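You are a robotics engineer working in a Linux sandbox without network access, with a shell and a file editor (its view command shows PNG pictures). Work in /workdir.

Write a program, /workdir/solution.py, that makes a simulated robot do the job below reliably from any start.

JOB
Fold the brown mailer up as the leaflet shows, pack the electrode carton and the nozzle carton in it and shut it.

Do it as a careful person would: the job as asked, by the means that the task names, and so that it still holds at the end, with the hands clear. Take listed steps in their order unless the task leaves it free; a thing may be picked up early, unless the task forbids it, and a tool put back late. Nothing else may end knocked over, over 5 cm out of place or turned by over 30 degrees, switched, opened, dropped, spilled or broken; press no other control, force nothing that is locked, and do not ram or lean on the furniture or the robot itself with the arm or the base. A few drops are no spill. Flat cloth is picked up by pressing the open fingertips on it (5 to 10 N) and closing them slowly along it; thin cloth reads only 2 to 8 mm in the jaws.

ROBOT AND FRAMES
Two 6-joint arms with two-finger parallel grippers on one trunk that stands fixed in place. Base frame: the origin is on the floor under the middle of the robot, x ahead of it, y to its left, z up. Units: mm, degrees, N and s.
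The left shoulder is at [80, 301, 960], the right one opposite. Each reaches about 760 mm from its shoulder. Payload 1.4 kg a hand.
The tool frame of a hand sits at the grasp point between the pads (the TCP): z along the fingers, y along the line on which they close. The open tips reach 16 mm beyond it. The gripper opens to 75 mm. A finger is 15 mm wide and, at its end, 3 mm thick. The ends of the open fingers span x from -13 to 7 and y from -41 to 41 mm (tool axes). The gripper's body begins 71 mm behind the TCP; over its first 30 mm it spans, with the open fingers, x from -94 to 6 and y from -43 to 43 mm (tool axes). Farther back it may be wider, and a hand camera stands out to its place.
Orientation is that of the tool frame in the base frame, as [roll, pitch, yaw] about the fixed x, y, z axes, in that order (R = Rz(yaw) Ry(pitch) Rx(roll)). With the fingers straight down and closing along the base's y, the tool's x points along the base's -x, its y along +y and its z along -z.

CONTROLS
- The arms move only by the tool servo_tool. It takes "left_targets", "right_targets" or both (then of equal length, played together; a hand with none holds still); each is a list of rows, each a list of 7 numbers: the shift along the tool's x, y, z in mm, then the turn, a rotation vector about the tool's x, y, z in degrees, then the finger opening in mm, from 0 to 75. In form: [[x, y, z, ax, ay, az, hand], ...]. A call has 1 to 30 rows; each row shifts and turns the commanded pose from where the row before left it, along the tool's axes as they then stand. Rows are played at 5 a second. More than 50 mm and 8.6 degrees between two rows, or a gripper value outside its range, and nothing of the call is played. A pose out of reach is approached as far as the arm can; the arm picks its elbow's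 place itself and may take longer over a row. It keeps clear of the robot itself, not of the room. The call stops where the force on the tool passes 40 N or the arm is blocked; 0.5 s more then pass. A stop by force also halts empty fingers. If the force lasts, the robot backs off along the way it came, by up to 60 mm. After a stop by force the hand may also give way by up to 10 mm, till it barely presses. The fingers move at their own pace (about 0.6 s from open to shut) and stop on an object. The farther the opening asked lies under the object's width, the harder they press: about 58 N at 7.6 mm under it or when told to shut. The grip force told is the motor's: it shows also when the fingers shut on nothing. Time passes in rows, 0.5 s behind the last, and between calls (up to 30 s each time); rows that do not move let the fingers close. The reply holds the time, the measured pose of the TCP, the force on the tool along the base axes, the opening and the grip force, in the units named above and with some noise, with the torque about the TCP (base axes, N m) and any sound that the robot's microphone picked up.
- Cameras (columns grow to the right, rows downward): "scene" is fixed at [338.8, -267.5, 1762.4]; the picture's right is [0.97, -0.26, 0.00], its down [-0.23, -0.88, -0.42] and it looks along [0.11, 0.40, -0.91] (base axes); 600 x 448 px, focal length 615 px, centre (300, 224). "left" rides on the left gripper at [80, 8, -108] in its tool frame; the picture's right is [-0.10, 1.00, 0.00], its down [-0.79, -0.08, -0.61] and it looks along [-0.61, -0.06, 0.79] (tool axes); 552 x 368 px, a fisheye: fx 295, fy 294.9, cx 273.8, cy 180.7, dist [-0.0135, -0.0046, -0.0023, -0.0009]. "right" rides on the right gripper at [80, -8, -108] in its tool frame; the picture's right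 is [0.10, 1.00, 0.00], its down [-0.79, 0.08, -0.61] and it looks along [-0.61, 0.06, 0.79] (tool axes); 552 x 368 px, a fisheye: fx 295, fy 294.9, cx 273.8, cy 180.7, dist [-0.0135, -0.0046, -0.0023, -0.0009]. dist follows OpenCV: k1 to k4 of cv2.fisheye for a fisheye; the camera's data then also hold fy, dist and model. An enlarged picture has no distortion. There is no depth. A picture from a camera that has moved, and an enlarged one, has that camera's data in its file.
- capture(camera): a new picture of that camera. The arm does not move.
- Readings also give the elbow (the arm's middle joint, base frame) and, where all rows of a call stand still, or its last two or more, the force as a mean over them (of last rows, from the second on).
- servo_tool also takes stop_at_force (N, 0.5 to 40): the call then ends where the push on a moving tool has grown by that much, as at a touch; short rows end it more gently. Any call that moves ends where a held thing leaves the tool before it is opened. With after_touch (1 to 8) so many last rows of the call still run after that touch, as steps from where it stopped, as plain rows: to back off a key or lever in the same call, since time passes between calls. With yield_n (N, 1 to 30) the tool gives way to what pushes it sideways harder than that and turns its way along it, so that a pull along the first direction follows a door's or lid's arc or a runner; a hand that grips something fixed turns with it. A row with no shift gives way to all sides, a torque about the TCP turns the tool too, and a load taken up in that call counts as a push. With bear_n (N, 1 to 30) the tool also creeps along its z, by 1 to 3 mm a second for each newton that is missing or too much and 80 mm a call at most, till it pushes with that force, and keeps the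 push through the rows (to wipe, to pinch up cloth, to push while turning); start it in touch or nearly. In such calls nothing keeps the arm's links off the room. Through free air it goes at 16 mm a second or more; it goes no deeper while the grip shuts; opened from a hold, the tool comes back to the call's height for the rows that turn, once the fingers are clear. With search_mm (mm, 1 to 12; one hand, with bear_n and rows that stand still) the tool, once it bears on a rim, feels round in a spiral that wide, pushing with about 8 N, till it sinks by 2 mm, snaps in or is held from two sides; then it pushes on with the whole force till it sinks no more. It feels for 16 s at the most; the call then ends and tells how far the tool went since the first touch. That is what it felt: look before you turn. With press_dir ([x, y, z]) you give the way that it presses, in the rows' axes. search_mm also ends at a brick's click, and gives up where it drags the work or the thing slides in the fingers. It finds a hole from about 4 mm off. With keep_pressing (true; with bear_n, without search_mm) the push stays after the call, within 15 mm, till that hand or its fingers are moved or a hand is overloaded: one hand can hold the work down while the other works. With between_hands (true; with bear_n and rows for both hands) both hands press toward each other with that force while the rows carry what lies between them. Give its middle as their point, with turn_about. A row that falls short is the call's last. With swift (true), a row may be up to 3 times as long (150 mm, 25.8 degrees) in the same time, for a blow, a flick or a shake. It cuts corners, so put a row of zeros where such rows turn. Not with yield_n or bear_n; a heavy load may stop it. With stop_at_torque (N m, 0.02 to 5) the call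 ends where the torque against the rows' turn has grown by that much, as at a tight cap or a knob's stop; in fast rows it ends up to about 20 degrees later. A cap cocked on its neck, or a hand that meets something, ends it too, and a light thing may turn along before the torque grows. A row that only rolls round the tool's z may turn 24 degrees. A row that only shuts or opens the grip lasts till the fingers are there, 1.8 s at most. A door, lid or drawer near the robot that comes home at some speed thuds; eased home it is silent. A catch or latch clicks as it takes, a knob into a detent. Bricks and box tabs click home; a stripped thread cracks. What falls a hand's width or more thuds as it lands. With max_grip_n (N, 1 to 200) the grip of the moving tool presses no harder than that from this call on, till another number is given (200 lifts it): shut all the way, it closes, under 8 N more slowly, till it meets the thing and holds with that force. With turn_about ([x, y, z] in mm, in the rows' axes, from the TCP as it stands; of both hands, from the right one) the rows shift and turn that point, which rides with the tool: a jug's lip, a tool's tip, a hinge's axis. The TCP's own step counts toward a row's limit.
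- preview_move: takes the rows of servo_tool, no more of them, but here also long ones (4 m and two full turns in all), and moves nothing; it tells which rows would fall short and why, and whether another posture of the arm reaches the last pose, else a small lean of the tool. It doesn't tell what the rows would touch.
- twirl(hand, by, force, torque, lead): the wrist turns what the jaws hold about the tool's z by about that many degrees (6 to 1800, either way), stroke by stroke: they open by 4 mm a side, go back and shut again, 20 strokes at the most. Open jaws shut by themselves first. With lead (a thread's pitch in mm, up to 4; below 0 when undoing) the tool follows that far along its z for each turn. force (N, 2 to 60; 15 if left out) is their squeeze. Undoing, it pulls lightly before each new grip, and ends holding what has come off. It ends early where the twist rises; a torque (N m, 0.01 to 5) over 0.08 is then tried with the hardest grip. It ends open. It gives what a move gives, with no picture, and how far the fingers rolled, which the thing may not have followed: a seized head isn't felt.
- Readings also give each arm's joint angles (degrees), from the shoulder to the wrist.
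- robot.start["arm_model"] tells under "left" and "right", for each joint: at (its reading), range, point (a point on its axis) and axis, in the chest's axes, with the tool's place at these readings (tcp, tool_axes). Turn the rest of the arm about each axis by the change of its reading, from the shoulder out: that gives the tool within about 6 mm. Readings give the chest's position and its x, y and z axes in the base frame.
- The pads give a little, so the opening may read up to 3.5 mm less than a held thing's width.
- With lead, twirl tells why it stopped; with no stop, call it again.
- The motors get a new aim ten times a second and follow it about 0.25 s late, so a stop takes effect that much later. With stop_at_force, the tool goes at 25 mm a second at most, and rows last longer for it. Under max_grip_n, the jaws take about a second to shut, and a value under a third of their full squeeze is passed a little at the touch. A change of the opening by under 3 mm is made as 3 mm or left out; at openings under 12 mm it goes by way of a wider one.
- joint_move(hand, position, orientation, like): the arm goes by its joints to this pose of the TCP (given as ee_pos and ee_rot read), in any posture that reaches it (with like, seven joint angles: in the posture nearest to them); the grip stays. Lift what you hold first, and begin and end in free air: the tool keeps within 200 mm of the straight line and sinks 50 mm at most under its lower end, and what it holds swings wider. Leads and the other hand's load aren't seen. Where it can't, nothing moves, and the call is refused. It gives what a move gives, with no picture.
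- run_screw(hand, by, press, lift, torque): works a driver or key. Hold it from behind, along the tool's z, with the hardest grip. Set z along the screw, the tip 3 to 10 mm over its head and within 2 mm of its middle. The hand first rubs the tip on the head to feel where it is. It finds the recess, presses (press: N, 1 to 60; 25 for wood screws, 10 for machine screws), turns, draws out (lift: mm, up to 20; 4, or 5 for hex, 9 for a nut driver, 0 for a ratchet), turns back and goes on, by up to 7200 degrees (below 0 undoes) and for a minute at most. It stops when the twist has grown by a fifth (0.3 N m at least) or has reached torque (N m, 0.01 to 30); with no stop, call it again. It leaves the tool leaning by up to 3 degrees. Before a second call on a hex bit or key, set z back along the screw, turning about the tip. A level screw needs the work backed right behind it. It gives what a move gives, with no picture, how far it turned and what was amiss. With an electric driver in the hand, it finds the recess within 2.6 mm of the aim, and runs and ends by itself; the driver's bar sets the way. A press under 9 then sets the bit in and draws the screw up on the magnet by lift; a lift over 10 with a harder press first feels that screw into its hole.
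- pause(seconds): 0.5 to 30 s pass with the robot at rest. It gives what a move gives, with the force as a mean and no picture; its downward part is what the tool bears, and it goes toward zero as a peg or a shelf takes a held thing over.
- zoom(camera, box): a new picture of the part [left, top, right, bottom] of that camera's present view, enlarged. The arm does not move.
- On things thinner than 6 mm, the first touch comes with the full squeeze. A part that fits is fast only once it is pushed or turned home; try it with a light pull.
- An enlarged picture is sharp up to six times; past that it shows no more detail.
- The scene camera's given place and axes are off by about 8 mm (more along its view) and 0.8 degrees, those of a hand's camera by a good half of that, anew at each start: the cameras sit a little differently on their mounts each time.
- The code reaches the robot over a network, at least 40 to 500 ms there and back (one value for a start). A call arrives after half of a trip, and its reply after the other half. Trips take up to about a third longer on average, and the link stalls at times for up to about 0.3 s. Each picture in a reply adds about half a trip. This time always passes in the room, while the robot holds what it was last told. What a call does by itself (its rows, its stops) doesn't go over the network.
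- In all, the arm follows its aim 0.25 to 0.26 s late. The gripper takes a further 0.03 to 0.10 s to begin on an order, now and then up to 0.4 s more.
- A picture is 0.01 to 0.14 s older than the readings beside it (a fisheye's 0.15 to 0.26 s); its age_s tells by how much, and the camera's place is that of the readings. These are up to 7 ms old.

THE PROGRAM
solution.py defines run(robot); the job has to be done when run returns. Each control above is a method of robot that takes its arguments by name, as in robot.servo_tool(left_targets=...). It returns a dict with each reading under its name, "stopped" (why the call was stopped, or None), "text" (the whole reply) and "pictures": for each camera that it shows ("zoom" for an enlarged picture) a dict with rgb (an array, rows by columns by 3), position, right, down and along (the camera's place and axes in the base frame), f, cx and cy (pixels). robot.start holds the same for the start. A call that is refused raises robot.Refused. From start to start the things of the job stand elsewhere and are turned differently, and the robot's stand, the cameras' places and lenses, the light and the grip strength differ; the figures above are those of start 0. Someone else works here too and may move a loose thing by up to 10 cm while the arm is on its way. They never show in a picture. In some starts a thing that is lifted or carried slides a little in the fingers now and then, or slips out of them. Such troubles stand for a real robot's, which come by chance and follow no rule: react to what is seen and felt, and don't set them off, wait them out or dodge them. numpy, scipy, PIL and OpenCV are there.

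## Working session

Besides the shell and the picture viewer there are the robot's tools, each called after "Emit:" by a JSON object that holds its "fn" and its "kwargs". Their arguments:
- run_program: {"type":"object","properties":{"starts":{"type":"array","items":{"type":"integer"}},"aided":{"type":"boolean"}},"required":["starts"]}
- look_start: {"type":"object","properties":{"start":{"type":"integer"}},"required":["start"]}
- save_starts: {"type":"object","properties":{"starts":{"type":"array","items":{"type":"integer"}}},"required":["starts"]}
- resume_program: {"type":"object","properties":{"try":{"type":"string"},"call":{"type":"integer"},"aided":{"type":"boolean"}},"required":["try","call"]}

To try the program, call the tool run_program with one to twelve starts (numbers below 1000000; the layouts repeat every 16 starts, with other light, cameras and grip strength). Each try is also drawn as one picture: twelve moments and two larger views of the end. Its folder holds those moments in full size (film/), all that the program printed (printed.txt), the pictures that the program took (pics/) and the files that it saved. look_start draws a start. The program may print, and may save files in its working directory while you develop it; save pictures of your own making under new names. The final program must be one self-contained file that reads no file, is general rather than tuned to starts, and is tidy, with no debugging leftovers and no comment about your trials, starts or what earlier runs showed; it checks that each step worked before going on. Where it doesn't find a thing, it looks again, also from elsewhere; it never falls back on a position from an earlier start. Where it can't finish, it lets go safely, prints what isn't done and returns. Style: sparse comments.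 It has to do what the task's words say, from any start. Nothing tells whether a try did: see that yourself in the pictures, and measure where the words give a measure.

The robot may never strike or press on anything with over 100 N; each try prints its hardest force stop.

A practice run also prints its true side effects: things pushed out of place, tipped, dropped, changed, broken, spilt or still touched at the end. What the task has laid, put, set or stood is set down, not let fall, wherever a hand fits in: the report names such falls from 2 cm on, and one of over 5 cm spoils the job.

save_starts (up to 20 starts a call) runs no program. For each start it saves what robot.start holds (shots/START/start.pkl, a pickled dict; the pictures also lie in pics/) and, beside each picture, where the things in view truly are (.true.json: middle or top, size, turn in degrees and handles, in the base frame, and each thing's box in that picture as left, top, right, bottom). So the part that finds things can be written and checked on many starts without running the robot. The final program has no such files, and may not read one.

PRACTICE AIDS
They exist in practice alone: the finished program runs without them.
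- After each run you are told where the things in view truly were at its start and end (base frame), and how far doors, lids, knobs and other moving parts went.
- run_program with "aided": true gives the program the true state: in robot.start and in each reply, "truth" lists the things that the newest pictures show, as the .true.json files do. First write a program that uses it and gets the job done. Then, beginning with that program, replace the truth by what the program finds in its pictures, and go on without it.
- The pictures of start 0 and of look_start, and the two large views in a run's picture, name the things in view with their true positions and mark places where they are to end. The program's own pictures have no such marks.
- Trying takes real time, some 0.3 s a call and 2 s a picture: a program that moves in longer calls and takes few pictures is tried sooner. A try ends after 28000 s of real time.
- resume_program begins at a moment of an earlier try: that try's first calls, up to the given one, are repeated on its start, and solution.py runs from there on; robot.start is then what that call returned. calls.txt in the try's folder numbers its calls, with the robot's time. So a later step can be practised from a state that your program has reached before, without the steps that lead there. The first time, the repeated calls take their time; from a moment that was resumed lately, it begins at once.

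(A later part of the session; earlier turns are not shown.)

```bash
cd /workdir; sed -n 262,288p src/fold.py; cat src/bench.py
```

```text
        rig.move(hand, [at(85, self.where(hand)[2] + 3, rig.arms[hand].grip, 2)], step=5, hold=1)
        rig.move(hand, [at(85, self.where(hand)[2] + 1, 26)], hold=2, max_grip_n=200); self.show('open', hand)
        self.let_go(hand, (0, -28, 66)); self.show('away', hand)

    def press_ridge(self, s):
        """The fingertips, set across the double wall's top, press its tab home."""
        hand, axes = END[s], slanted(-Y, 12, s * X)

        def at(z, press=0.0):
            return self.way(axes, (82.5 * s, -8, z), 0, force=-press * UP)

        self.approach(hand, at(68), back=(0, 0, 12))
        self.rig.move(hand, [at(68)], hold=1)
        extra = self.rig.settle({hand: at(68)}, within=1.5)[hand]; self.show('over', hand)
        for press in (8, 14):
            if not self.rig.clicks:
                self.rig.move(hand, [at(61, press).shifted(extra)], step=4, hold=4); self.show('ridge', hand)
        self.let_go(hand); self.show('off', hand)

    def put_in(self, name, y, height, lean, clear=0.0):
        """Sets a carton down lengthwise on the mailer's floor."""
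        rig, (_, (_, width), hand) = self.rig, CARTONS[name]
        goal = self.pose @ frame(rot(X, lean), (0, y, CARD + clear + width / 2 * abs(sin(lean))))
        held = frame(slanted(X, 0, -SIDE[hand] * X, 10), (0, 0, height)) @ frame(None, -np.array(TIPS))
        start, _ = self.pick(name, [held])

        def over(pose, z, grip, press=0.0):
from eyes import *
import contextlib
import itertools

X, Y = np.array([1.0, 0, 0]), np.array([0, 1.0, 0])
TIPS = (0.5, 0, TIP)
MIDDLE = np.array([0, 70, 0.0])
DRAG_SPOTS = np.array(mirrored([(55, -85), (108, -75), (60, 0), (118, -30), (118, 30), (185, 0), (108, 75), (55, 80),
                                (55, 135), (55, 185)]), float)
CARTONS = {'electrode': ('blue', (118, 38), 'left'), 'nozzle': ('yellow', (80, 36), 'right')}
# Where the left hand looks from: azimuth and size of its lean, azimuth of its camera, tilt, fingertips' height.
FIRST_SIGHTS = ((90, 0, 180, 0, 170), (180, 0, 180, 30, 130), (180, 20, 90, 40, 90), (90, 55, 180, 0, 80))
MORE_SIGHTS = ((90, 28, 180, 22, 130), (90, 45, 180, 10, 60), (100, 42, 225, 0, 100), (180, 0, 180, 10, 110), (180, 0, 90, 8, 150))
BOX_SIGHT, TOP_SIGHT, END_SIGHT = (90, 20, 150, 20, 130), (180, 10, 90, -10, 110), (180, 20, 90, 38, 70)


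def sin(deg):
    return np.sin(np.radians(deg))


def cos(deg):
    return np.cos(np.radians(deg))


def slanted(toward, lean, camera, tilt=0.0):
    """Tool axes: fingers down, the hand tilted toward its camera's side, then leant toward another."""
    upright = aim(-cos(tilt) * UP - sin(tilt) * unit(camera), unit(camera))
    return rot(unit(np.cross(UP, toward)), lean) @ upright


def heading(azimuth, s=1):
    return np.array([s * cos(azimuth), sin(azimuth), 0])


def stance(azimuth, lean, camera, s=1):
    """Tool axes of a hand that leans toward one azimuth with its camera toward another; s = -1 mirrors them."""
    return slanted(heading(azimuth, s), lean, heading(camera, s))


def raised(way, height, grip):
    return Way(frame(None, height * UP) @ way.pose, grip)


def carton_points(name, pose):
    half = np.divide(CARTONS[name][1], 2)
    return apply(pose, shell(-half[0], half[0], -half[1], half[1], 0, CARTON_HEIGHT, 12))


def crowding(points, others, room):
    """How many of the others lie within this room of the points, seen from above."""
    return (cKDTree(points[:, :2]).query(others[:, :2], distance_upper_bound=room)[0] < room).sum()


class Bench:
    """Keeps track of what is on the table and lays it out. Points are in the mailer's frame unless told otherwise."""

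    def __init__(self, rig):
        self.rig, self.eyes = rig, Eyes(rig)
        self.pose, self.folds, self.checked, self.cartons, self.ready = None, {}, {}, {}, set()
        self.fixtures, self.edge = np.zeros((0, 3)), None

    def way(self, axes, point, grip, offset=TIPS, force=None):
        """The point `offset` of the tool at a point, exerting a force there."""
        pose = self.pose @ frame(axes, np.asarray(point, float) - axes @ offset)
        return Way(pose, grip, None if force is None else self.pose[:3, :3] @ force, apply(self.pose, point))

    def where(self, hand, offset=TIPS):
        return apply(inv(self.pose) @ self.rig.pose(hand), offset)

    def others(self):
        return np.concatenate([self.fixtures] + [carton_points(*item) for item in self.cartons.items()])

    def refresh(self):
        self.rig.things = np.concatenate([self.others()] + ([] if self.pose is None else [mailer_points(self.pose, self.folds)]))

    def park(self, *hands):
        self.refresh()
        for hand in hands or HANDS:
            self.rig.park(hand)

    def approach(self, hand, way, back=(0, 0, 25)):
        self.refresh()
        self.rig.travel(hand, frame(None, self.pose[:3, :3] @ back) @ way.pose, way.grip)

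    def behind(self, name, folds, spot, axes, gap=0.0, push=0.0, grip=0.0):
        """The shut fingertips against a panel's outer face, at a spot in the flat blank's coordinates."""
        panel = panel_frames(np.eye(4), {**self.folds, **folds})[name]
        normal = panel[:3, 2]
        reach = (block(-4.5, 5.5, -3, 3, -1, 0) @ axes.T @ normal).max()
        return self.way(axes, apply(panel, (*spot, 0)) - (reach + gap) * normal, grip, force=push * normal)

    def hold_down(self, hand, spot, axes, brace=0 * UP, press=22, grip=0):
        point = np.array([*spot, CARD + 3 * abs(axes[2, 1])])
        away = np.linalg.norm(self.where(hand) - point)
        if away < 12 and self.rig.force(hand)[2] > 0.7 * press:
            return
        if away > 60:
            self.approach(hand, self.way(axes, point, grip))
        self.rig.move(hand, [self.way(axes, point + 6 * UP, grip), self.way(axes, point, grip, force=brace - 0.8 * press * UP)], step=10, hold=1)
        self.show('hold', hand)
        asked = 0.8 * press
        for _ in range(3):
            missing = press - self.rig.force(hand)[2]
            if abs(missing) < 3:
                break
            asked += missing
            self.rig.move(hand, [self.way(axes, point, grip, force=brace - asked * UP)], hold=2); self.show('hold', hand)

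    def let_go(self, hand, shift=(0, 0, 30)):
        pose, grip = self.rig.pose(hand), self.rig.arms[hand].grip
        self.rig.move(hand, [Way(frame(None, s) @ pose, grip) for s in (6 * UP, self.pose[:3, :3] @ shift)], step=20)

    def peer(self, hand, target, azimuth, lean, camera, tilt, height):
        """A view from a hand's camera, aimed as nearly at a point on the table as the arm allows, or None."""
        rig, s = self.rig, SIDE[hand]
        axes = slanted(heading(s * azimuth), lean, heading(s * camera), tilt)
        eye, ray = axes @ (80, 0, -124) + height * UP, axes @ (-sin(24), 0, cos(24))
        self.refresh()
        for dx, dy in sorted(itertools.product(range(-120, 121, 30), range(-70, 141, 35)), key=lambda d: np.hypot(*d)):
            tips = np.maximum(target, (300, -900, 0)) + (dx, dy * s, 0) + ray * eye[2] / ray[2] - eye + height * UP
            pose = frame(axes, tips - axes @ TIPS)
            if tips[0] > 190 and rig.ease({hand: Way(pose, 75)}) > 22 and arm_gap(hand, ik(hand, pose)[0], 75, rig.obstacles(hand)) > 30:
                rig.travel(hand, pose, 75, hold=3)
                return self.eyes.take(hand)

    def roam(self, hands, target):
        """Views of a place with one hand after the other brought near it, which stays there if the caller has seen enough."""
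        for hand in hands:
            for sight in (MORE_SIGHTS[-1], *FIRST_SIGHTS[:3]):
                view = self.peer(hand, target, *sight)
                if view:
                    yield view
                    yield self.eyes.take('scene')
            self.park(hand)

    def find_blank(self):
        self.pose = None
        self.park()
        for view in itertools.chain([self.eyes.take('scene')], self.roam(HANDS, np.array([370, 0, TABLE]))):
            pose, share, seen = find_blank(view)
            if share > max(0.35, 0.7 * seen):
                self.pose = pose
                self.park()
                return
        raise Trouble('the flat mailer is not to be seen')

    def blank_moved(self, before):
        """Whether the scene camera shows the blank elsewhere than in an earlier view."""
        fits = [Fit([self.eyes.renewed(view)], self.pose, {}, (20, 20, 0.1, 0.1, 0.1, 4), {}).search().refine()
                for view in (before, self.eyes.take('scene', mailer_points(self.pose, {})))]
        return np.linalg.norm(fits[0].x - fits[1].x) > 2 or fits[1].support() < fits[0].support() - 0.3

    def survey(self, sights):
        """All cameras look at the flat blank, which tells how they and the arms are off. Returns their views."""
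        eyes = self.eyes
        for _ in range(3):
            earlier, enough = list(eyes.sights), True
            self.park()
            eyes.new_blank(self.pose)
            views = [eyes.take('scene', mailer_points(self.pose, {}))]
            eyes.learn(views[0])
            for hand in HANDS:
                own = []
                for sight in sights:
                    view = self.peer(hand, apply(eyes.blank(), MIDDLE), *sight)
                    own += [view] * bool(view and eyes.learn(view))
                if len(own) > 2:
                    eyes.learn_tips(own)
                views, enough = views + own, enough and len(own) > 2
                self.park(hand)
            self.pose = eyes.blank()
            if not self.blank_moved(views[0]):
                if enough:
                    return [eyes.renewed(view) for view in views]
                sights = FIRST_SIGHTS + MORE_SIGHTS
            else:
                eyes.sights = earlier
                eyes.solve()
            self.find_blank()
        raise Trouble('the hand cameras do not show the flat mailer well enough')

    def views(self, hands, sight, moved):
        """The scene camera's view of the mailer and those of some hands, as they stand or sent to look."""
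        if sight:
            self.park()
        points = mailer_points(self.pose, self.folds)[::8]
        views = [self.eyes.take('scene', np.concatenate([points + shift for shift in 2 * moved * BALL * (1, 1, 0)]))]
        for hand in hands:
            if sight:
                self.park()
            views.append(self.peer(hand, apply(self.pose, (0, 15, 0)), *sight) if sight else self.eyes.take(hand))
        return [view for view in views if view]

    def look(self, hands=(), sight=None, moved=4.0, loose=(), least=0.6):
        """Finds the mailer anew. Of the folds seen, it takes over the loose ones and those that are far from what was meant."""
        fit = fit_mailer(self.views(hands, sight, moved), self.pose, self.folds, self.checked, moved, dict(loose))
        if fit.support() < least:
            raise Trouble('the mailer does not look as it should')
        pose, seen = fit.state()
        self.pose = planar(*pose[:2, 3], yaw_of(pose))
        self.folds.update({name: angle for name, angle in seen.items() if name in loose or abs(angle - self.folds[name]) > 10})
        self.checked = dict(self.folds)
        return fit

    def withdraw(self):
        """Sets down or lets go of what the hands hold, and parks them."""
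        rig = self.rig
        for hand in HANDS:
            if np.linalg.norm(rig.pose(hand)[:3, 3] - PARK[hand][:3, 3]) > 20:
                with contextlib.suppress(Trouble):
                    if rig.squeeze(hand) > 8 and rig.width(hand) > 25:
                        rig.move(hand, [raised(Way(rig.pose(hand), 0), TABLE + 20 - rig.pose(hand)[2, 3], 0)], stop_at_force=12)
                with contextlib.suppress(Trouble):
                    pose, grip = rig.pose(hand), rig.width(hand) + 14 * (rig.squeeze(hand) > 3 and rig.width(hand) > 1.5)
                    rig.move(hand, [Way(pose, grip)], hold=2, max_grip_n=200)
                    rig.move(hand, [raised(Way(pose @ frame(None, (0, 0, -40)), 0), 20, grip)])
        for hand in HANDS:
            with contextlib.suppress(Trouble):
                self.park(hand)
        self.park()

    def regain(self):
        """Clears the view and seeks the mailer over a wide area, from several sides."""
        for sight, moved in ((BOX_SIGHT, 25), (FIRST_SIGHTS[0], 50), (TOP_SIGHT, 70)):
            with contextlib.suppress(Trouble):
                self.withdraw()
                self.look(HANDS, sight, moved)
                self.park()
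                return
        self.withdraw()
        self.look(HANDS, BOX_SIGHT, 25, least=0.45)
        self.park()

    def spot_carton(self, name, view, near=(430, 0, TABLE), reach=540):
        colour, size, _ = CARTONS[name]
        pose, score = find_carton(view, colour, size, np.array(near, float), reach)
        pose, score = find_carton(view, colour, size, pose[:3, 3], 20)
        if score > 0.62:
            self.cartons[name] = pose
        return score > 0.62

    def find_carton(self, name):
        hand = CARTONS[name][2]
        self.cartons.pop(name, None)
        for view in itertools.chain([self.eyes.take('scene')], *(self.roam([h], np.array([420, 300 * SIDE[h], TABLE])) for h in (hand, OTHER[hand]))):
            if self.spot_carton(name, view):
                return
        raise Trouble(f'the {name} carton is not to be seen')

    def take_stock(self):
        view = self.eyes.take('scene')
        for name in CARTONS:
            self.spot_carton(name, view)
        known = [mailer_points(self.pose, self.folds)] + [carton_points(*item) for item in self.cartons.items()]
        self.fixtures = find_obstacles(view, np.concatenate(known))

    def pick(self, name, holds):
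        """Takes a carton across its width by the first of these holds (tool poses in its frame) that is within easy reach."""
        rig, hand = self.rig, CARTONS[name][2]

        def merit(option):
            ways = [raised(Way(option[0] @ option[1], 0), z, 62) for z in (0, 60)]
            q = ik(hand, ways[0].pose)[0]
            return min(24, *(rig.ease({hand: way}) for way in ways), 2 * arm_gap(hand, q, 62, self.fixtures)) - 0.01 * abs(q[5])

        for _ in range(6):
            if name not in self.cartons:
                self.find_carton(name)
            self.refresh()
            options = [(self.cartons[name] @ planar(0, 0, turn, 0), held) for held in holds for turn in (0, 180)]
            pose, held = options[np.argmax([merit(option) - 1.5 * (k // 2) for k, option in enumerate(options)])]
            if merit((pose, held)) < 2:
                raise Trouble(f'the {name} carton is out of reach')
            rig.travel(hand, raised(Way(pose @ held, 0), 60, 0).pose, 70, hold=2)
            if not self.spot_carton(name, self.eyes.take(hand), pose[:3, 3], 130):
                self.park(hand)
                self.find_carton(name)
                continue
            off = inv(pose) @ self.cartons[name]
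            if np.linalg.norm(off[:3, 3]) > 25 or abs(wrap(yaw_of(off), 180)) > 20:
                continue
            pose = pose @ planar(*off[:2, 3], wrap(yaw_of(off), 180), 0)
            way = Way(pose @ held, 64)
            rig.move(hand, [raised(way, 25, 64), way], hold=1); self.show('at', hand)
            still_there = self.spot_carton(name, self.eyes.take(hand), pose[:3, 3], 130)
            still_there &= np.linalg.norm((self.cartons[name] - pose)[:2, 3]) < 15
            if still_there and rig.pose(hand)[2, 3] < way.pose[2, 3] + 6:
                rig.move(hand, [raised(way, 0, 0)], hold=4, max_grip_n=25); self.show('grip', hand)
                if self.holds(name):
                    return pose, held
            rig.move(hand, [raised(way, 0, 70)] * 3 + [raised(way, 60, 70)], max_grip_n=200)
        raise Trouble(f'the {name} carton cannot be gripped')

    def holds(self, name):
        _, (_, width), hand = CARTONS[name]
        return abs(self.rig.width(hand) - width) < 5

    def bear(self, name, ways, **options):
        self.cartons.pop(name, None)
        self.rig.move(CARTONS[name][2], ways, hold=1, **options)
        if not self.holds(name):
            raise Trouble(f'the {name} carton has slipped out')

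    def set_aside(self, name):
        """Puts a carton where it is out of the folding hands' way."""
        rig, hand = self.rig, CARTONS[name][2]
        holds = [frame(slanted(Y, lean, -X, tilt), (0, 0, 5 + abs(lean) / 2)) @ frame(None, -np.array(TIPS)) for lean, tilt in
                 ((0, 0), (0, 14), (0, -14), (0, 26), (0, -26), (7, 14), (-7, 14), (12, 26), (-12, 26), (12, -14), (-12, -14))]
        taken = np.r_[mailer_points(self.pose, self.folds), self.fixtures[self.fixtures[:, 2] == TABLE]]
        places = [planar(max(400, self.edge + 85) + dx, y * SIDE[hand], 0) for y in (388, 410, 435) for dx in (0, 60)]
        place = min(places, key=lambda pose: crowding(carton_points(name, pose), taken, 22))
        start, held = self.pick(name, holds)
        ends = [Way(pose @ held, 0) for pose in (start, place, place @ planar(0, 0, 180, 0))]
        end = max(ends[1:], key=lambda way: min(rig.ease({hand: Way(between(ends[0].pose, way.pose, f), 0)}) for f in (0.5, 1))
                  - 0.1 * abs(yaw_of(inv(ends[0].pose) @ way.pose)))
        self.bear(name, [raised(ends[0], 17, 0), raised(end, 17, 0), raised(end, 1, 0)], step=25); self.show('put', hand)
        rig.move(hand, [raised(end, 1, 62)], hold=2, max_grip_n=200)
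        rig.move(hand, [raised(end, 65, 62)], step=25)
        self.cartons[name] = place
        self.ready.add(name)
        self.park(hand)

    def drag_ways(self, spot, axes, poses, height=0.0, press=0.0):
        points = np.array([apply(pose, (*spot, CARD + 1 + height)) for pose in poses])
        steps = np.diff(points, axis=0, prepend=points[:1])
        drag = 0.6 * steps / (np.linalg.norm(steps, axis=1, keepdims=True) + 0.3)
        return [Way(frame(axes, p - axes @ TIPS), 0, press * (d - UP), p) for p, d in zip(points, drag)]

    def drag_holds(self, path):
        """For each hand a spot on the blank and tool axes that serve all along a path, or None."""
        rig = self.rig

        def choices(hand):
            for spot in DRAG_SPOTS:
                track = np.array([apply(pose, (*spot, 0)) for pose in path])
                if track[:, 0].min() > self.edge + 22:
                    for tilt in (-5, 12, -18):
                        axes = slanted(SIDE[hand] * Y, 10, -X, tilt)
                        if all(rig.ease({hand: way}) > 20 and arm_gap(hand, ik(hand, way.pose)[0], 0, self.fixtures) > 10
                               for way in self.drag_ways(spot, axes, path[::4])):
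                            yield spot, axes, track[:, 1]
                            break

        pairs = [(min((left[2] - right[2]).min(), 170) - 0.2 * abs(np.linalg.norm(left[0] - right[0]) - 230)
                  - 0.15 * np.linalg.norm(left[0] + right[0]), {'left': left[:2], 'right': right[:2]})
                 for left, right in itertools.product(*map(choices, HANDS))]
        score, holds = max(pairs, key=lambda pair: pair[0], default=(0, None))
        return holds if score > 90 else None

    def drag(self, path, holds):
        """Both hands bear on the flat blank, far apart, and draw it over the table."""
        rig = self.rig

        def both(poses, lift, bearing=1):
            return {hand: [way.shifted(extra[hand]) for way in self.drag_ways(spot, axes, poses, lift, bearing * press[hand])]
                    for hand, (spot, axes) in holds.items()}

        travel = {hand: np.linalg.norm(apply(path[-1] - path[0], (*spot, 0))) for hand, (spot, _) in holds.items()}
        press = {hand: 3 + 8 * travel[hand] / max(travel.values()) for hand in HANDS}
        extra = {hand: np.zeros(3) for hand in HANDS}
        self.refresh()
        for hand in sorted(HANDS, key=lambda h: abs(rig.pose(h)[1, 3] - both(path[:1], 0)[OTHER[h]][0].at[1])):
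            rig.travel(hand, both(path[:1], 25, 0)[hand][0].pose, 0)
        rig.together(both(path[:1], 0), step=9, hold=1); self.show('down', 'left'); self.show('down', 'right')
        holds = {hand: (self.where(hand)[:2], axes) for hand, (_, axes) in holds.items()}
        for stage in (slice(1, 3), slice(3, 5), slice(5, 7), slice(7, 9), slice(8, 9)):
            for hand in HANDS:
                extra[hand][2] += np.clip((rig.force(hand)[2] - press[hand] - 1) / 3, -2, 5)
            ways = {hand: track[stage] for hand, track in both(path, 0).items()}
            rig.together(ways, step=10)
            for hand in HANDS:
                miss = rig.miss(hand, ways[hand][-1].shifted(-extra[hand]))
                extra[hand][:2] = np.clip(extra[hand] + 0.5 * miss, -12, 12)[:2]
        self.pose = path[-1]; self.show('slid', 'left'); self.show('slid', 'right')
        rig.together({hand: [Way(frame(None, z * UP) @ rig.pose(hand), 0) for z in (-2, 5, 60)] for hand in HANDS}, step=14)

    def lay_out(self):
        """Brings the blank to lie with its lid to the left, where both hands reach behind its long walls."""
        self.look(moved=10)
        low = self.others()[self.others()[:, 2] < TABLE + 5]

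        def crowded(pose):
            return crowding(mailer_points(pose, {}), low, 8)

        best = np.clip(self.edge + 130, 335, 395)
        goal = min((planar(x, -40, 0) for x in np.arange(best, 315, -8)), key=crowded)
        for _ in range(9):
            turn = -yaw_of(self.pose)
            if abs(turn) < 5 and np.linalg.norm(self.pose[:3, 3] - goal[:3, 3]) < 14:
                self.survey(MORE_SIGHTS)
                return
            options, start = [], apply(self.pose, MIDDLE)
            for share, reach, back in itertools.product((1, 0.6, 0.3, 0), (1, 0.5), (0, 15, 35, 60)):
                step = share * turn / np.ceil(abs(turn) / 52 + 0.01)
                middle = start + reach * (apply(goal, MIDDLE) - start) - back * X
                path = [planar(*(start + f * (middle - start))[:2], f * step - turn) @ frame(None, -MIDDLE) for f in np.linspace(0, 1, 9)]
                left = abs(turn - step) + 0.15 * np.linalg.norm(apply(goal, MIDDLE) - middle)
                options.append((left + 4 * sum(map(crowded, path[1:])), path))
            for _, path in sorted(options, key=lambda option: option[0]):
                holds = self.drag_holds(path)
                if holds:
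                    break
            else:
                break
            self.drag(path, holds)
            self.look(HANDS, moved=14)
        raise Trouble('the flat mailer cannot be brought into place')

    def get_bearings(self):
        self.find_blank()
        self.take_stock()
        views = self.survey(FIRST_SIGHTS)
        self.edge = find_edge(views + [self.eyes.take('scene')], self.pose)
        self.take_stock()
```

```bash
cd /workdir; cat src/rig.py; cat dev/lab.py
```

```text
from shapes import *

STIFFNESS = np.array([240, 240, 240, 22, 20, 15.0])
SWEEP = np.array([7, 7, 6, 4, 3.5, 1.8])
OTHER = {'left': 'right', 'right': 'left'}
FINGERS_DOWN = np.diag([-1, 1, -1.0])
PARK = {hand: frame(rot(UP, 25 * s) @ FINGERS_DOWN, (215, 510 * s, 950)) for hand, s in SIDE.items()}


class Trouble(Exception):
    pass


class Way:
    """A pose of the tool, its opening, and the force that it is to exert at a point."""

    def __init__(self, pose, grip, force=None, at=None):
        self.pose, self.grip, self.force = pose, float(np.clip(grip, 0, 75)), force
        self.at = pose[:3, 3] if at is None else at

    def shifted(self, by):
        return Way(frame(None, by) @ self.pose, self.grip, self.force, self.at + by)


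def sag(hand, q):
    """How far the joints give, unseen by their motors, under the hand's weight."""
    torque = -9.81 * jacobian(hand, q, apply(fk(hand, q), (-35, 0, -105)))[2]
    return torque * (0, 0.1, 0.1, 0.2, 0.2, 0) + np.tanh(10 * torque) * (0, 0, 0, 0.08, 0.08, 0)


def base_error(errors):
    return frame(None, (400, 0, TABLE)) @ twist(errors[6:12]) @ frame(None, (-400, 0, -TABLE))


class Arm:
    """Maps between an arm's readings and where it truly is. errors: of its joints, its base, its camera's mount and lens."""

    def __init__(self, hand, start):
        self.hand, self.errors = hand, np.zeros(21)
        self.command, self.grip = read_pose(start, hand), float(start[hand + '_grip_width'])

    def sagged(self, reading):
        q = ik(self.hand, reading)[0]
        return q + sag(self.hand, q)

    def true(self, reading):
        return base_error(self.errors) @ fk(self.hand, self.sagged(reading) + self.errors[:6])

    def joints_for(self, way):
        q = ik(self.hand, inv(base_error(self.errors)) @ way.pose)[0]
        if way.force is not None:
            q = q + np.degrees(jacobian(self.hand, q, way.at)[:3].T @ way.force / STIFFNESS)
        return q - self.errors[:6] - sag(self.hand, q - self.errors[:6])

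    def margin(self, way):
        return min(ik(self.hand, way.pose)[1] + 2, joint_margin(self.joints_for(way)))

    def in_reach(self, way):
        """The way, turned a little about its point if the joints' limits call for that."""
        for k in range(8):
            if self.margin(way) > 1:
                if k: log('TURNED', self.hand, 1.5 * k)
                return way
            way = max((Way(about(way.at, axis, 1.5) @ way.pose, way.grip, way.force, way.at) for axis in BALL), key=self.margin)
        raise Trouble(f'the {self.hand} hand cannot reach {way.at.round()}')


class Rig:
    def __init__(self, robot):
        self.robot, self.last = robot, robot.start
        self.arms = {hand: Arm(hand, robot.start) for hand in HANDS}
        self.things = np.zeros((0, 3))
        self.clicks = 0
        self.random = np.random.default_rng(0)

    def pose(self, hand):
        return self.arms[hand].true(read_pose(self.last, hand))

    def width(self, hand):
        return self.last[hand + '_grip_width']

    def squeeze(self, hand):
        return self.last[hand + '_grasp_force']

    def force(self, hand):
        return np.array(self.last.get(hand + '_mean force', self.last[hand + '_ft_force']), float)

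    def resync(self, hand):
        """The command is the measured pose plus the joints' deflection under the measured load."""
        reading = read_pose(self.last, hand)
        q = ik(hand, reading)[0]
        load = np.r_[self.last[hand + '_ft_force'], self.last[hand + '_wrist_torque']] * bool(self.last['stopped'])
        self.arms[hand].command = fk(hand, q - np.degrees(jacobian(hand, q, reading[:3, 3]).T @ load / STIFFNESS))

    def play(self, tracks, **options):
        """tracks: for each hand one (commanded pose, opening) a row."""
        for first in range(0, len(next(iter(tracks.values()))), 30):
            rows = {}
            for hand, track in tracks.items():
                poses, grips = zip(*track[first:first + 30])
                steps = [untwist(inv(a) @ b).round(4).tolist() for a, b in zip((self.arms[hand].command, *poses), poses)]
                rows[hand + '_targets'] = [[*step, grip] for step, grip in zip(steps, grips)]
            try:
                self.last = self.robot.servo_tool(**rows, **options)
            except self.robot.Refused as refusal:
                raise Trouble(f'a move was refused ({refusal})')
            self.clicks += 'click' in str(self.last.get('heard'))
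            for hand, track in tracks.items():
                self.arms[hand].command, self.arms[hand].grip = track[:first + 30][-1]
            for hand in HANDS:
                if self.last['stopped'] or f'{hand} hand out of reach' in self.last['text']:
                    log('INTERRUPTED', self.last['stopped'], [(k, v) for k, v in self.last.items() if 'reach' in k])
                    self.resync(hand)
            if 'held thing left' in str(self.last['stopped']):
                return
            if self.last['stopped']:
                raise Trouble('a hand has met something in its way')

    def together(self, ways, step=12.0, turn=6.0, hold=0, **options):
        """Straight moves through the ways given for one hand or, in step, for both."""
        tracks = {hand: [(self.arms[hand].command, 0)] for hand in ways}
        for stage in zip(*ways.values()):
            goals = {}
            for hand, way in zip(ways, stage):
                arm = self.arms[hand]
                goals[hand] = (tracks[hand][-1][0], fk(hand, arm.joints_for(arm.in_reach(way))), way.grip)
            moves = np.array([untwist(inv(a) @ b) for a, b, _ in goals.values()]).reshape(-1, 2, 3)
            n = int((np.linalg.norm(moves, axis=2) / (step, turn)).max()) + 1
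            for hand, (a, b, grip) in goals.items():
                tracks[hand] += [(between(a, b, (i + 1) / n), grip) for i in range(n)]
        self.play({hand: track[1:] + track[-1:] * hold for hand, track in tracks.items()}, **options)

    def move(self, hand, ways, **options):
        self.together({hand: ways}, **options)

    def miss(self, hand, way):
        return way.at - apply(self.pose(hand) @ inv(way.pose), way.at)

    def follow(self, ways, extra=None, **options):
        """Moves through ways that are shifted by extra, and returns the shift that would have done better."""
        extra = extra or {hand: np.zeros(3) for hand in ways}
        self.together({hand: [way.shifted(extra[hand]) for way in track] for hand, track in ways.items()}, hold=1, **options)
        return {hand: np.clip(extra[hand] + 0.7 * self.miss(hand, track[-1]), -12, 12) for hand, track in ways.items()}

    def settle(self, ways, axes=(1, 1, 1), within=2.0, tries=3):
        """Makes up for the joints' friction until the hands' working points are where these ways put them."""
        extra = {hand: np.zeros(3) for hand in ways}
        for _ in range(tries):
            errors = {hand: self.miss(hand, way) * axes for hand, way in ways.items()}
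            if max(map(np.linalg.norm, errors.values())) < within:
                break
            for hand in ways:
                extra[hand] += np.clip(0.8 * errors[hand], -10, 10)
            self.together({hand: [way.shifted(extra[hand])] for hand, way in ways.items()}, hold=1)
        return extra

    def ease(self, ways):
        """How far a pose of both hands is from the joints' limits, the shelf and the other arm."""
        q = {hand: ik(hand, way.pose)[0] for hand, way in ways.items()}
        apart = arm_gap('left', q['left'], 75, arm_points('right', q['right'], 75)) if len(q) > 1 else np.inf
        return min(apart, *(min(self.arms[hand].margin(way) * 2, arm_gap(hand, q[hand], 75, SHELF)) for hand, way in ways.items()))

    def obstacles(self, hand):
        other = OTHER[hand]
        q = ik(other, self.pose(other))[0]
        return np.concatenate([self.things, SHELF, arm_points(other, q, self.width(other), 12)])

    def clearance(self, hand, q, grip, points):
        return min(arm_gap(hand, q, grip, points), height_over_table(hand, q, grip))

    def route(self, hand, start, goal, grip, room=16.0):
        """Joint angles to pass on a free way, or None. Near its ends the way may be as tight as they are."""
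        points = self.obstacles(hand)
        probes = hand_corners(hand, grip)[::5]
        ends = [(apply(fk(hand, q), probes), self.clearance(hand, q, grip, points) - 2) for q in (start, goal)]

        def clear(q):
            at = apply(fk(hand, q), probes)
            need = min(room, *(gap + 0.12 * np.linalg.norm(at - end, axis=1).max() for end, gap in ends))
            return self.clearance(hand, q, grip, points) >= need

        def free(a, b):
            n = int(abs(b - a) @ SWEEP / 20) + 2
            return all(clear(a + (b - a) * f) for f in sorted(np.arange(1, n + 1) / n, key=lambda f: (f * 2.618) % 1))

        def nearest(tree, q):
            return min(tree, key=lambda path: abs(path[-1] - q) @ SWEEP)

        trees = [[[start]], [[goal]]]
        path = [start, goal] if free(start, goal) else None
        for attempt in range(0 if path else 700):
            grown, other = trees[attempt % 2], trees[1 - attempt % 2]
            branch = grown[-self.random.integers(1, min(len(grown), 12) + 1)] if attempt % 3 else grown[0]
            pose = fk(hand, branch[-1])
            shift = self.random.normal(25 * UP - 25 * pose[:3, 2], 35) * self.random.uniform(0.4, 1.8)
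            aimed = between(pose, fk(hand, other[0][0]), self.random.uniform(0, 0.5) ** 2)
            q, margin = ik(hand, frame(None, shift) @ aimed @ twist(np.r_[0, 0, 0, self.random.normal(0, 7, 3)]))
            if margin > 3 and free(branch[-1], q):
                grown.append(branch + [q])
                link = nearest(other, q)
                if free(q, link[-1]):
                    path = (grown[-1] + link[::-1])[::1 - 2 * (attempt % 2)]
                    break
        if path is None:
            return None
        stations = [0]
        while stations[-1] < len(path) - 1:
            i = stations[-1]
            stations.append(next(k for k in range(len(path) - 1, i, -1) if k == i + 1 or free(path[i], path[k])))
        return [path[i] for i in stations[1:]]

    def travel(self, hand, pose, grip=None, hold=1):
        arm = self.arms[hand]
        way = arm.in_reach(Way(pose, arm.grip if grip is None else grip))
        if way.grip < arm.grip - 10:
            self.play({hand: [(arm.command, way.grip)]})
        start, goal = ik(hand, self.pose(hand))[0], ik(hand, way.pose)[0]
        stations = self.route(hand, start, goal, max(way.grip, arm.grip))
        if stations is None:
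            raise Trouble(f'the {hand} hand has no free way to {pose[:3, 3].round()}')
        q, track = ik(hand, arm.command)[0], []
        for station in stations:
            target = arm.joints_for(Way(fk(hand, station), 0))
            for n in range(1, 80):
                poses = [fk(hand, q + (target - q) * i / n) for i in range(n + 1)]
                steps = np.array([untwist(inv(a) @ b) for a, b in zip(poses, poses[1:])])
                if (np.linalg.norm(steps.reshape(-1, 2, 3), axis=2) < (42, 8.3)).all():
                    break
            track += [(p, way.grip) for p in poses[1:]]
            q = target
        self.play({hand: track + track[-1:] * hold})
        miss = np.linalg.norm(read_pose(self.last, hand)[:3, 3] - track[-1][0][:3, 3])
        if miss > 20:
            log('DRIFT', hand, miss)
            self.resync(hand)
            raise Trouble(f'the {hand} hand has not got to {pose[:3, 3].round()}')

    def park(self, hand):
        if np.linalg.norm(self.pose(hand)[:3, 3] - PARK[hand][:3, 3]) > 20:
            self.travel(hand, PARK[hand])
import sys,pickle,os,glob,traceback,time
sys.path.insert(0,'/workdir/src')
from fold import *
np.set_printoptions(precision=1,suppress=True,linewidth=170)
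def tname(n): return n[13:].replace(' wall top',' top').replace(' wall','').replace('lid wing','wing').replace('tuck flap','tuck').replace('lid tuck','tuck').replace('lid flap','tuck')
def angles(T): return {tname(t['name']):round(t['now'],1) for t in T if 'now' in t}
def thing(T,name): return next((t for t in T if t['name']==name),None)
PIV={'front':(0,-51.5),'back':(0,51.5),'left outer':(-88.2,0),'right outer':(88.2,0)}
def true_pose(T):
    m=thing(T,'brown mailer')
    if not m: return None
    A=[(0,0)]; B=[m['centre'][:2]]
    for t in T:
        if 'pivot' in t and tname(t['name']) in PIV: A.append(PIV[tname(t['name'])]); B.append(t['pivot'][:2])
    A,B=np.array(A,float),np.array(B,float); a,b=A-A.mean(0),B-B.mean(0); w=60**2
    yaw=np.degrees(np.arctan2((a[:,0]*b[:,1]-a[:,1]*b[:,0]).sum()+w*sin(m['yaw']),(a*b).sum()+w*cos(m['yaw'])))
    return planar(*(B.mean(0)-rot(UP,yaw)[:2,:2]@A.mean(0)),yaw)
def ab(k): return k.replace('left ','L').replace('right ','R').replace('front ear','fe').replace('back ear','be')
def lean(r): return {k:v for k,v in r.items() if k!='pictures'}
class Count:
    def __init__(s,robot,n=0): s.r=robot; s.n=n; s.start=robot.start; s.Refused=robot.Refused; s.truth={}
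    def __getattr__(s,k):
        f=getattr(s.r,k)
        def g(**a):
            r=f(**a); s.n+=1; J=s.__dict__.get('J')
            if k not in('capture','zoom'): s.truth={}
            s.truth.update({t['name']:t for t in r.get('truth',[])})
            if J is not None and type(s.r).__name__!='Fake':
                with open('states.pkl','ab') as fh: pickle.dump(J.state(lean(r if 'left_ee_pos' in r else J.rig.last)),fh)
            return r
        return g
class Lab(Folder):
    G=np.eye(4); abort=[]
    def state(s,last): return dict(arms=s.rig.arms,pose=s.pose,folds=s.folds,n=s.rig.robot.n,checked=s.checked,home=s.home,seen=s.seen,last=last,x=s.eyes.x,casts=s.eyes.casts,cartons=s.cartons,G=s.G,edge=s.edge,foot=s.fixtures[s.fixtures[:,2]==TABLE].astype('i2'))
    def T(s): return list(s.rig.robot.truth.values())
    def show(s,tag,h,off=TIPS):
        r=s.rig.last; T=r.get('truth',[]); m=thing(T,'brown mailer'); a=angles(T)
        ch={ab(k):v for k,v in a.items() if abs(v-s.seen.get(k,0))>.9}; s.seen.update({k:v for k,v in a.items() if ab(k) in ch})
        P=''
        if m: d=inv(s.pose)@s.G@true_pose(T); P='%d,%d/%d/%d'%(*d[:2,3].round(),round(yaw_of(d)),m['tilt'])
        extra=[f'{k}={v}' for k,v in r.items() if 'sound' in k or 'heard' in k or 'click' in k]
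        print(s.rig.robot.n,tag,h[0],s.where(h,off).round().astype(int),(s.rig.force(h)@s.pose[:3,:3]).round().astype(int),'g%.1f/%d'%(s.rig.width(h),s.rig.squeeze(h)),P if P!=s.seen.get('P') else '',' '.join(f'{k}={v}' for k,v in ch.items()),*extra); s.seen['P']=P
        key=sys._getframe(1).f_code.co_name+':'+tag
        if key+'/'+h[0] in s.abort: key+='/'+h[0]
        if key in s.abort: s.abort.remove(key); raise Trouble('ABORT '+key)
        if 'drop:'+tag in s.abort and key.startswith('put_in'): s.abort.remove('drop:'+tag); s.rig.move(h,[Way(s.rig.pose(h),60)],hold=3)
    def put_in(s,name,y,*a):
        if name=='electrode' and 'x' in s.abort:
            s.abort.remove('x'); pick=s.pick
            def off(n,holds):
                p,h=pick(n,[h@frame(None,(13,0,0)) for h in holds]); return p@frame(None,(13,0,0)),h
            s.pick=off; Folder.put_in(s,name,y,*a); del s.pick
        else: Folder.put_in(s,name,y,*a)
    def nudge(s,h):
        if 'nonudge' in s.abort: s.abort.remove('nonudge'); return s.let_go(h,(0,-10,60))
        if 'far' not in s.abort: return Folder.nudge(s,h)
        s.abort.remove('far'); way=s.way; s.way=lambda ax,p,g,*a,**k: way(ax,np.add(p,(0,-3*(g>30),0)),g+7*(g>30),*a,**k); Folder.nudge(s,h); del s.way
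    def dump(s,name,d):
        with open(name+'.pkl','ab') as fh: pickle.dump(d,fh)
    def survey(s,sights):
        v=Folder.survey(s,sights); s.eyes.take('scene'); P=true_pose(s.T())
        if P is not None: s.G=s.pose@inv(P)
        print(s.rig.robot.n,'SURVEY',len(v),len(s.eyes.sights),s.pose[:2,3],round(yaw_of(s.pose),1),'t',s.rig.last['t']); pickle.dump(dict(sights=s.eyes.sights,tips=s.eyes.tips,blanks=s.eyes.blanks,x=s.eyes.x),open('eyes.pkl','wb'))
        return v
    def views(s,*a):
        v=Folder.views(s,*a); s.kept=[(w.shot.picture,w.pose,w.shot.camera(s.eyes.errors(w.shot.name))[2],np.packbits(w.open>0),s.eyes.casts[w.shot.name],w.shot.name) for w in v]; return v
    def look(s,hands=(),sight=None,moved=4.0,loose=(),least=.6):
        before=s.pose,dict(s.folds); checked=dict(s.checked); tag=sys._getframe(1).f_code.co_name; import bench
        def spy(*a): s.fit=fit_mailer(*a); return s.fit
        bench.fit_mailer=spy; s.fit=None
        try: return Folder.look(s,hands,sight,moved,loose,least)
        finally:
            if s.fit:
                fit=s.fit; T=s.T(); P=true_pose(T); A=angles(T); pose,F=fit.state(); txt=''
                s.dump('looks',dict(n=s.rig.robot.n,tag=tag,views=s.kept,before=before,checked=checked,loose=dict(loose),moved=moved,pose=None if P is None else s.G@P,folds=A,T=T,G=s.G))
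                if P is not None: d=inv(s.G@P)@pose; txt='err %.1f,%.1f/%.1f'%(*d[:2,3],yaw_of(d))
                for k,v in A.items():
                    e=F.get(k,0)-v; b=s.folds.get(k,0)-v
                    if abs(e)>6 or abs(b)>6 or k in loose or abs(before[1].get(k,0)-checked.get(k,0))>25: txt+=f' {ab(k)}={v:.0f}'+(f'({e:+.0f})' if abs(e)>2 else '')
                print(s.rig.robot.n,'LOOK',tag,len(fit.views),'sup %.2f/%d'%(fit.support(),fit.met.sum()),txt,'t',round(s.rig.last['t']))
    def show_found(s,name,found):
        t=thing(s.T(),name+' carton'); c=apply(inv(s.pose)@s.G,t['centre']) if t else np.zeros(3)
        if found[0][1]>.3 or abs(c[0])<80 and t: print('INSIDE',name,c.round(),t and (round(wrap(t['yaw']-yaw_of(s.pose),180)),t['tilt']),*['%s %.2f'%(((inv(s.pose)@p)[:2,3]-c[:2]).round(),sc) for p,sc in found])
    def spot_carton(s,name,view,*a):
        ok=Folder.spot_carton(s,name,view,*a); t=thing(s.T(),name+' carton'); txt=''
        if ok and t: d=inv(s.G@planar(*t['centre'][:2],t['yaw']))@s.cartons[name]; txt='%.1f,%.1f/%.0f'%(*d[:2,3],wrap(yaw_of(d),180))
        print(s.rig.robot.n,'SPOT',name,view.shot.name,ok,txt); return ok
    def drag(s,path,holds):
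        print('DRAG',[(p[:2,3].round().tolist(),round(yaw_of(p))) for p in (path[0],path[-1])],[h[0].tolist() for h in holds.values()]); Folder.drag(s,path,holds)
    def cartons_now(s):
        for n in CARTONS:
            t=thing(s.T(),n+' carton')
            if t: print('CARTON',n,apply(inv(s.pose)@s.G,t['centre']),round(wrap(t['yaw']-yaw_of(s.pose),180)),t['tilt'])
def begin(robot,state=None,cls=Lab):
    robot=Count(robot,0)
    if state:
        fh=open(glob.glob(f'/workdir/runs/{state[0]:03d}_start{state[1]}')[0]+'/states.pkl','rb')
        while True:
            d=pickle.load(fh)
            if d['n']==state[2]: break
        first=pickle.load(open(glob.glob(f'/workdir/runs/{state[0]:03d}_start{state[1]}')[0]+'/first.pkl','rb')); robot.start={**d['last'],'pictures':first}
    pickle.dump(robot.start['pictures'],open('first.pkl','wb'))
    J=cls(Rig(robot)); J.seen={}
    if state:
        J.rig.arms=d['arms']; J.pose=d['pose']; J.folds=d['folds']; robot.n=d['n']; J.seen=d['seen']; J.eyes.x=d['x']; J.eyes.casts=d['casts']; J.cartons=d['cartons']; J.G=d['G']; J.checked=d.get('checked',dict(d['folds'])); J.home=d.get('home'); J.ready=set(d['cartons']); J.edge=d['edge']
        J.fixtures=np.concatenate([d['foot']+np.array((0.25*z,0,z)) for z in range(0,251,25)])
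        if d['last']['stopped']:
            for h in HANDS: J.rig.resync(h)
        if type(robot.r).__name__=='Fake': robot.r.place(J)
    robot.J=J
    if type(robot.r).__name__=='Fake': robot.r.J=J
    return J

def which(robot,runs):
    '''The (run, start, call) whose state robot.start is.'''
    for run,st,n in runs:
        fh=open(f'/workdir/runs/{run:03d}_start{st}/states.pkl','rb')
        while True:
            d=pickle.load(fh)
            if d['n']==n: break
        if abs(d['last']['t']-robot.start['t'])<1.5 and np.allclose(d['last']['left_ee_pos'],robot.start['left_ee_pos'],atol=3) and np.allclose(d['last']['right_ee_pos'],robot.start['right_ee_pos'],atol=3): return run,st,n
    raise Exception('no state')
def start_number(robot):
    M={0: [453, 150], 1: [435, -82], 2: [494, 38], 3: [460, 28], 4: [472, 30], 5: [306, 29], 6: [417, -25], 7: [483, 33], 8: [318, 148], 9: [399, -125], 10: [491, 46], 11: [367, -92], 12: [420, 16], 13: [407, 25], 14: [374, 60], 15: [372, -27]}; m=thing(robot.start.get('truth',[]),'brown mailer')
    return m and min(M,key=lambda k: np.hypot(*np.subtract(M[k],m['centre'][:2])))
def attempt(robot,steps=slice(None),state=None,abort={}):
    out=sys.stdout; sys.stdout=open('log.txt','w',buffering=1); J=begin(robot,state); done='done'
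    J.abort=list(abort.get(start_number(robot),())); print('ABORTS',J.abort)
    try:
        if callable(steps): steps(J)
        else:
            for k,(what,*step) in list(enumerate(J.steps()))[steps]:
                print('==',k,what,J.rig.robot.n); J.achieve(*step)
            J.withdraw()
    except Exception as e:
        print(traceback.format_exc()); done=traceback.format_exc().strip().split('\n')[-1]
    sys.stdout=out; print(done,J.rig.robot.n,round(J.rig.last['t']),*[l for l in open('log.txt').read().split('\n') if l.startswith('Looking')])
    if state: print(open('log.txt').read()[-3500:])
```

```bash
cd /workdir; head -c 5000 runs/083_start70/log.txt; echo ....; tail -n 25 runs/083_start70/log.txt | cut -c1-200
```

```text
ABORTS []
== 0 finding the mailer 0
4 SPOT electrode scene True 2.1,-5.2/-1
4 SPOT nozzle scene True 7.9,8.2/0
25 SURVEY 9 9 [411.  -22.2] -126.3 t 48.2
27 SPOT electrode scene True -1.6,-2.2/0
27 SPOT nozzle scene True 0.5,1.4/-1
== 1 moving the electrode carton aside 27
29 SPOT electrode left True -1.6,-2.2/0
30 at l [-105 -228    6] [0 0 1] g63.9/0 0,0/0/0 
31 SPOT electrode left True -1.6,-2.2/0
32 grip l [-104 -229    5] [0 0 0] g37.8/24  
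33 put l [-372 -187    6] [ 1 -2  0] g37.8/25  
== 2 moving the nozzle carton aside 36
38 SPOT nozzle right True -1.7,-0.3/-1
39 at r [175 117   5] [ 0 -1  2] g63.9/0  
40 SPOT nozzle right True -3.7,-0.1/-1
41 grip r [175 117   5] [0 0 0] g35.6/24  
42 put r [253 273   7] [ 0 -1 -1] g35.6/25  
== 3 laying the mailer out 45
46 LOOK lay_out 1 sup 0.96/327 err -0.1,0.1/0.0 t 88
DRAG [([411.0, -22.0], -126), ([324.0, 71.0], -126)] [[-185.0, 0.0], [55.0, 185.0]]
51 down l [-183   -8    1] [-1  2 15] g0.0/39  
51 down r [ 63 181   1] [ 0  1 14] g0.0/39  
56 slid l [-184   -7    2] [-1  5 12] g0.0/39 6,18/1/0 
56 slid r [ 63 181   2] [ 1  8 13] g0.0/38  
60 LOOK lay_out 3 sup 0.95/480 err -0.9,-0.8/-0.0 t 110
DRAG [([334.0, 57.0], -126), ([326.0, 43.0], -101)] [[-108.0, 75.0], [55.0, 185.0]]
63 down l [-110   74    1] [-2  3 10] g0.0/39 1,1/0/0 
63 down r [ 63 181   1] [ 2  1 15] g0.0/39  
68 slid l [-111   70    2] [0 3 9] g0.0/38 -2,-3/-4/0 
68 slid r [ 65 176   2] [ 7 -5 12] g0.0/38  
72 LOOK lay_out 3 sup 0.95/435 err -1.1,-1.4/-0.2 t 124
DRAG [([322.0, 46.0], -104), ([327.0, 47.0], -104)] [[-108.0, 75.0], [55.0, 135.0]]
75 down l [-111   75    1] [-1 -2 11] g0.0/39 1,1/0/0 
75 down r [ 58 135   1] [-1  5 14] g0.0/38  
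80 slid l [-111   72    1] [-1 -5 12] g0.0/39 3,-3/0/0 
80 slid r [ 60 133   2] [ 4 -5 10] g0.0/39  
84 LOOK lay_out 3 sup 0.94/456 err -1.1,-1.1/-0.1 t 137
DRAG [([322.0, 46.0], -104), ([327.0, 47.0], -104)] [[-108.0, 75.0], [55.0, 135.0]]
87 down l [-111   76    1] [-1  4 12] g0.0/39 1,1/0/0 
87 down r [ 59 135   2] [ 3 -1 13] g0.0/39  
92 slid l [-111   74    1] [-1 -7 10] g0.0/38 3,-3/0/0 
92 slid r [ 61 133   1] [ 4 -5 12] g0.0/39  
96 LOOK lay_out 3 sup 0.95/455 err -0.9,-1.2/-0.2 t 149
DRAG [([322.0, 46.0], -104), ([327.0, 47.0], -104)] [[-108.0, 75.0], [55.0, 135.0]]
99 down l [-110   76    1] [-1  1 11] g0.0/39 1,1/0/0 
99 down r [ 58 135   1] [ 1  1 13] g0.0/39  
104 slid l [-111   73    1] [-1 -5 10] g0.0/38 3,-3/0/0 
104 slid r [ 60 133   1] [ 6 -6 12] g0.0/39  
108 LOOK lay_out 3 sup 0.95/454 err -1.1,-1.2/-0.1 t 162
DRAG [([322.0, 46.0], -104), ([327.0, 47.0], -104)] [[-108.0, 75.0], [55.0, 135.0]]
111 down l [-110   75    1] [-2  1 12] g0.0/38 1,1/0/0 
111 down r [ 58 136   1] [-1  4 14] g0.0/39  
116 slid l [-111   72    1] [-1 -5 12] g0.0/39 3,-3/0/0 
116 slid r [ 61 134   2] [ 4 -5 11] g0.0/39  
120 LOOK lay_out 3 sup 0.95/454 err -0.7,-1.2/-0.1 t 175
DRAG [([322.0, 46.0], -104), ([327.0, 47.0], -104)] [[-108.0, 75.0], [55.0, 135.0]]
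123 down l [-111   75    1] [-2 -1 13] g0.0/39 1,1/0/0 
123 down r [ 57 136   1] [ 1  1 14] g0.0/39  
128 slid l [-111   72    1] [ 0 -4 11] g0.0/39 3,-3/0/0 
128 slid r [ 59 134   2] [ 6 -6 11] g0.0/39  
132 LOOK lay_out 3 sup 0.95/460 err -0.9,-1.1/-0.1 t 187
DRAG [([322.0, 46.0], -104), ([327.0, 47.0], -104)] [[-108.0, 75.0], [55.0, 135.0]]
135 down l [-111   75    1] [-2  4 12] g0.0/39 1,1/0/0 
135 down r [ 58 135   1] [ 0  1 14] g0.0/39  
140 slid l [-111   72    1] [ 0 -4 11] g0.0/39 3,-3/0/0 
140 slid r [ 60 133   2] [ 5 -5 11] g0.0/39  
144 LOOK lay_out 3 sup 0.95/450 err -0.5,-1.1/-0.2 t 200
DRAG [([322.0, 46.0], -104), ([327.0, 47.0], -104)] [[-108.0, 75.0], [55.0, 135.0]]
147 down l [-109   75    1] [-3 -2 13] g0.0/39 0,1/0/0 
147 down r [ 58 136   1] [ 4  0 15] g0.0/39  
152 slid l [-110   73    1] [ 0 -4 12] g0.0/39 3,-3/0/0 
152 slid r [ 60 134   2] [ 4 -5 11] g0.0/39  
156 LOOK lay_out 3 sup 0.95/452 err -1.3,-1.3/-0.1 t 213
Looking again: the flat mailer cannot be brought into place.
TURNED right 1.5
168 LOOK regain 3 sup 0.97/778 err -1.5,0.6/-0.2 t 238
170 LOOK lay_out 1 sup 0.96/327 err -0.7,0.4/-0.4 t 243
DRAG [([324.0, 46.0], -104), ([327.0, 47.0], -104)] [[-108.0, 75.0], [55.0, 135.0]]
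175 down l [-110   75    1] [ 0 -2 11] g0.0/39 1,-1/0/0 
175 down r [ 58 136   1] [ 1  3 14] g0.0/35  
180 slid l [-110   73    1] [-1 -4 11] g0.0/39 3,-3/0/0 
180 slid r [ 59 135   1] [ 4 -4 11] g0.0/36  
184 LOOK lay_out 3 sup 0.95/452 err -0.7,-1.2/-0.2 t 264
DRAG [([322.0, 46.0], -104), ([327.0, 47.0], -104)] [[-108.0, 75.0], [55.0, 135.0]]
187 down l [-110   75    1] [-1 -1 12] g0.0/39 1,1/0/0 
187 down r [ 58 136   1] [-1  2 13] g0.0/36  
192 slid l [-110   72    1] [ 0 -6 10] g0.0/39 3,-3/0/0 
192 slid r [ 60 134   2] [ 5 -5  9] g0.0/35  
196 LOOK lay_out 3 sup 0.96/454 err -0.8,-1.2/-0.2 t 276
DRAG [([322.0, 46.0], -104), ([327.0, 47.0], -104)] [[-108.0, 75.0], [55.0, 135.0]]
199 down l [-109   75    1] [-1 -1 11] g0.0/39 1,1/0/0 
199 down r [ 59 136   1] [ 2  1 13] g0.0/36  
204 slid l [-109   7....
512 slid l [-109   69    2] [ 0 -5  9] g0.0/39 3,-3/0/0 
512 slid r [ 59 132   2] [ 5 -5 11] g0.0/39  
516 LOOK lay_out 3 sup 0.95/446 err -1.1,-1.6/-0.1 t 659
DRAG [([322.0, 46.0], -104), ([327.0, 47.0], -104)] [[-108.0, 75.0], [55.0, 135.0]]
519 down l [-108   71    1] [-3 -1 16] g0.0/39 1,2/0/0 
519 down r [ 58 136   1] [ 3 -2 11] g0.0/39  
524 slid l [-109   68    1] [ 0 -6 10] g0.0/39 3,-3/0/0 
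524 slid r [ 61 133   2] [ 5 -4 12] g0.0/39  
528 LOOK lay_out 3 sup 0.95/444 err -0.8,-1.5/-0.2 t 672
Looking again: the flat mailer cannot be brought into place.
TURNED right 1.5
540 LOOK regain 3 sup 0.97/779 err -1.4,0.1/-0.1 t 696
Traceback (most recent call last):
  File "/workdir/dev/lab.py", line 133, in attempt
    print('==',k,what,J.rig.robot.n); J.achieve(*step)
                                      ~~~~~~~~~^^^^^^^
  File "/workdir/src/fold.py", line 539, in achieve
    raise trouble
  File "/workdir/src/fold.py", line 528, in achieve
    step(*args)
    ~~~~^^^^^^^
  File "/workdir/src/bench.py", line 407, in lay_out
    raise Trouble('the flat mailer cannot be brought into place')
rig.Trouble: the flat mailer cannot be brought into place
```

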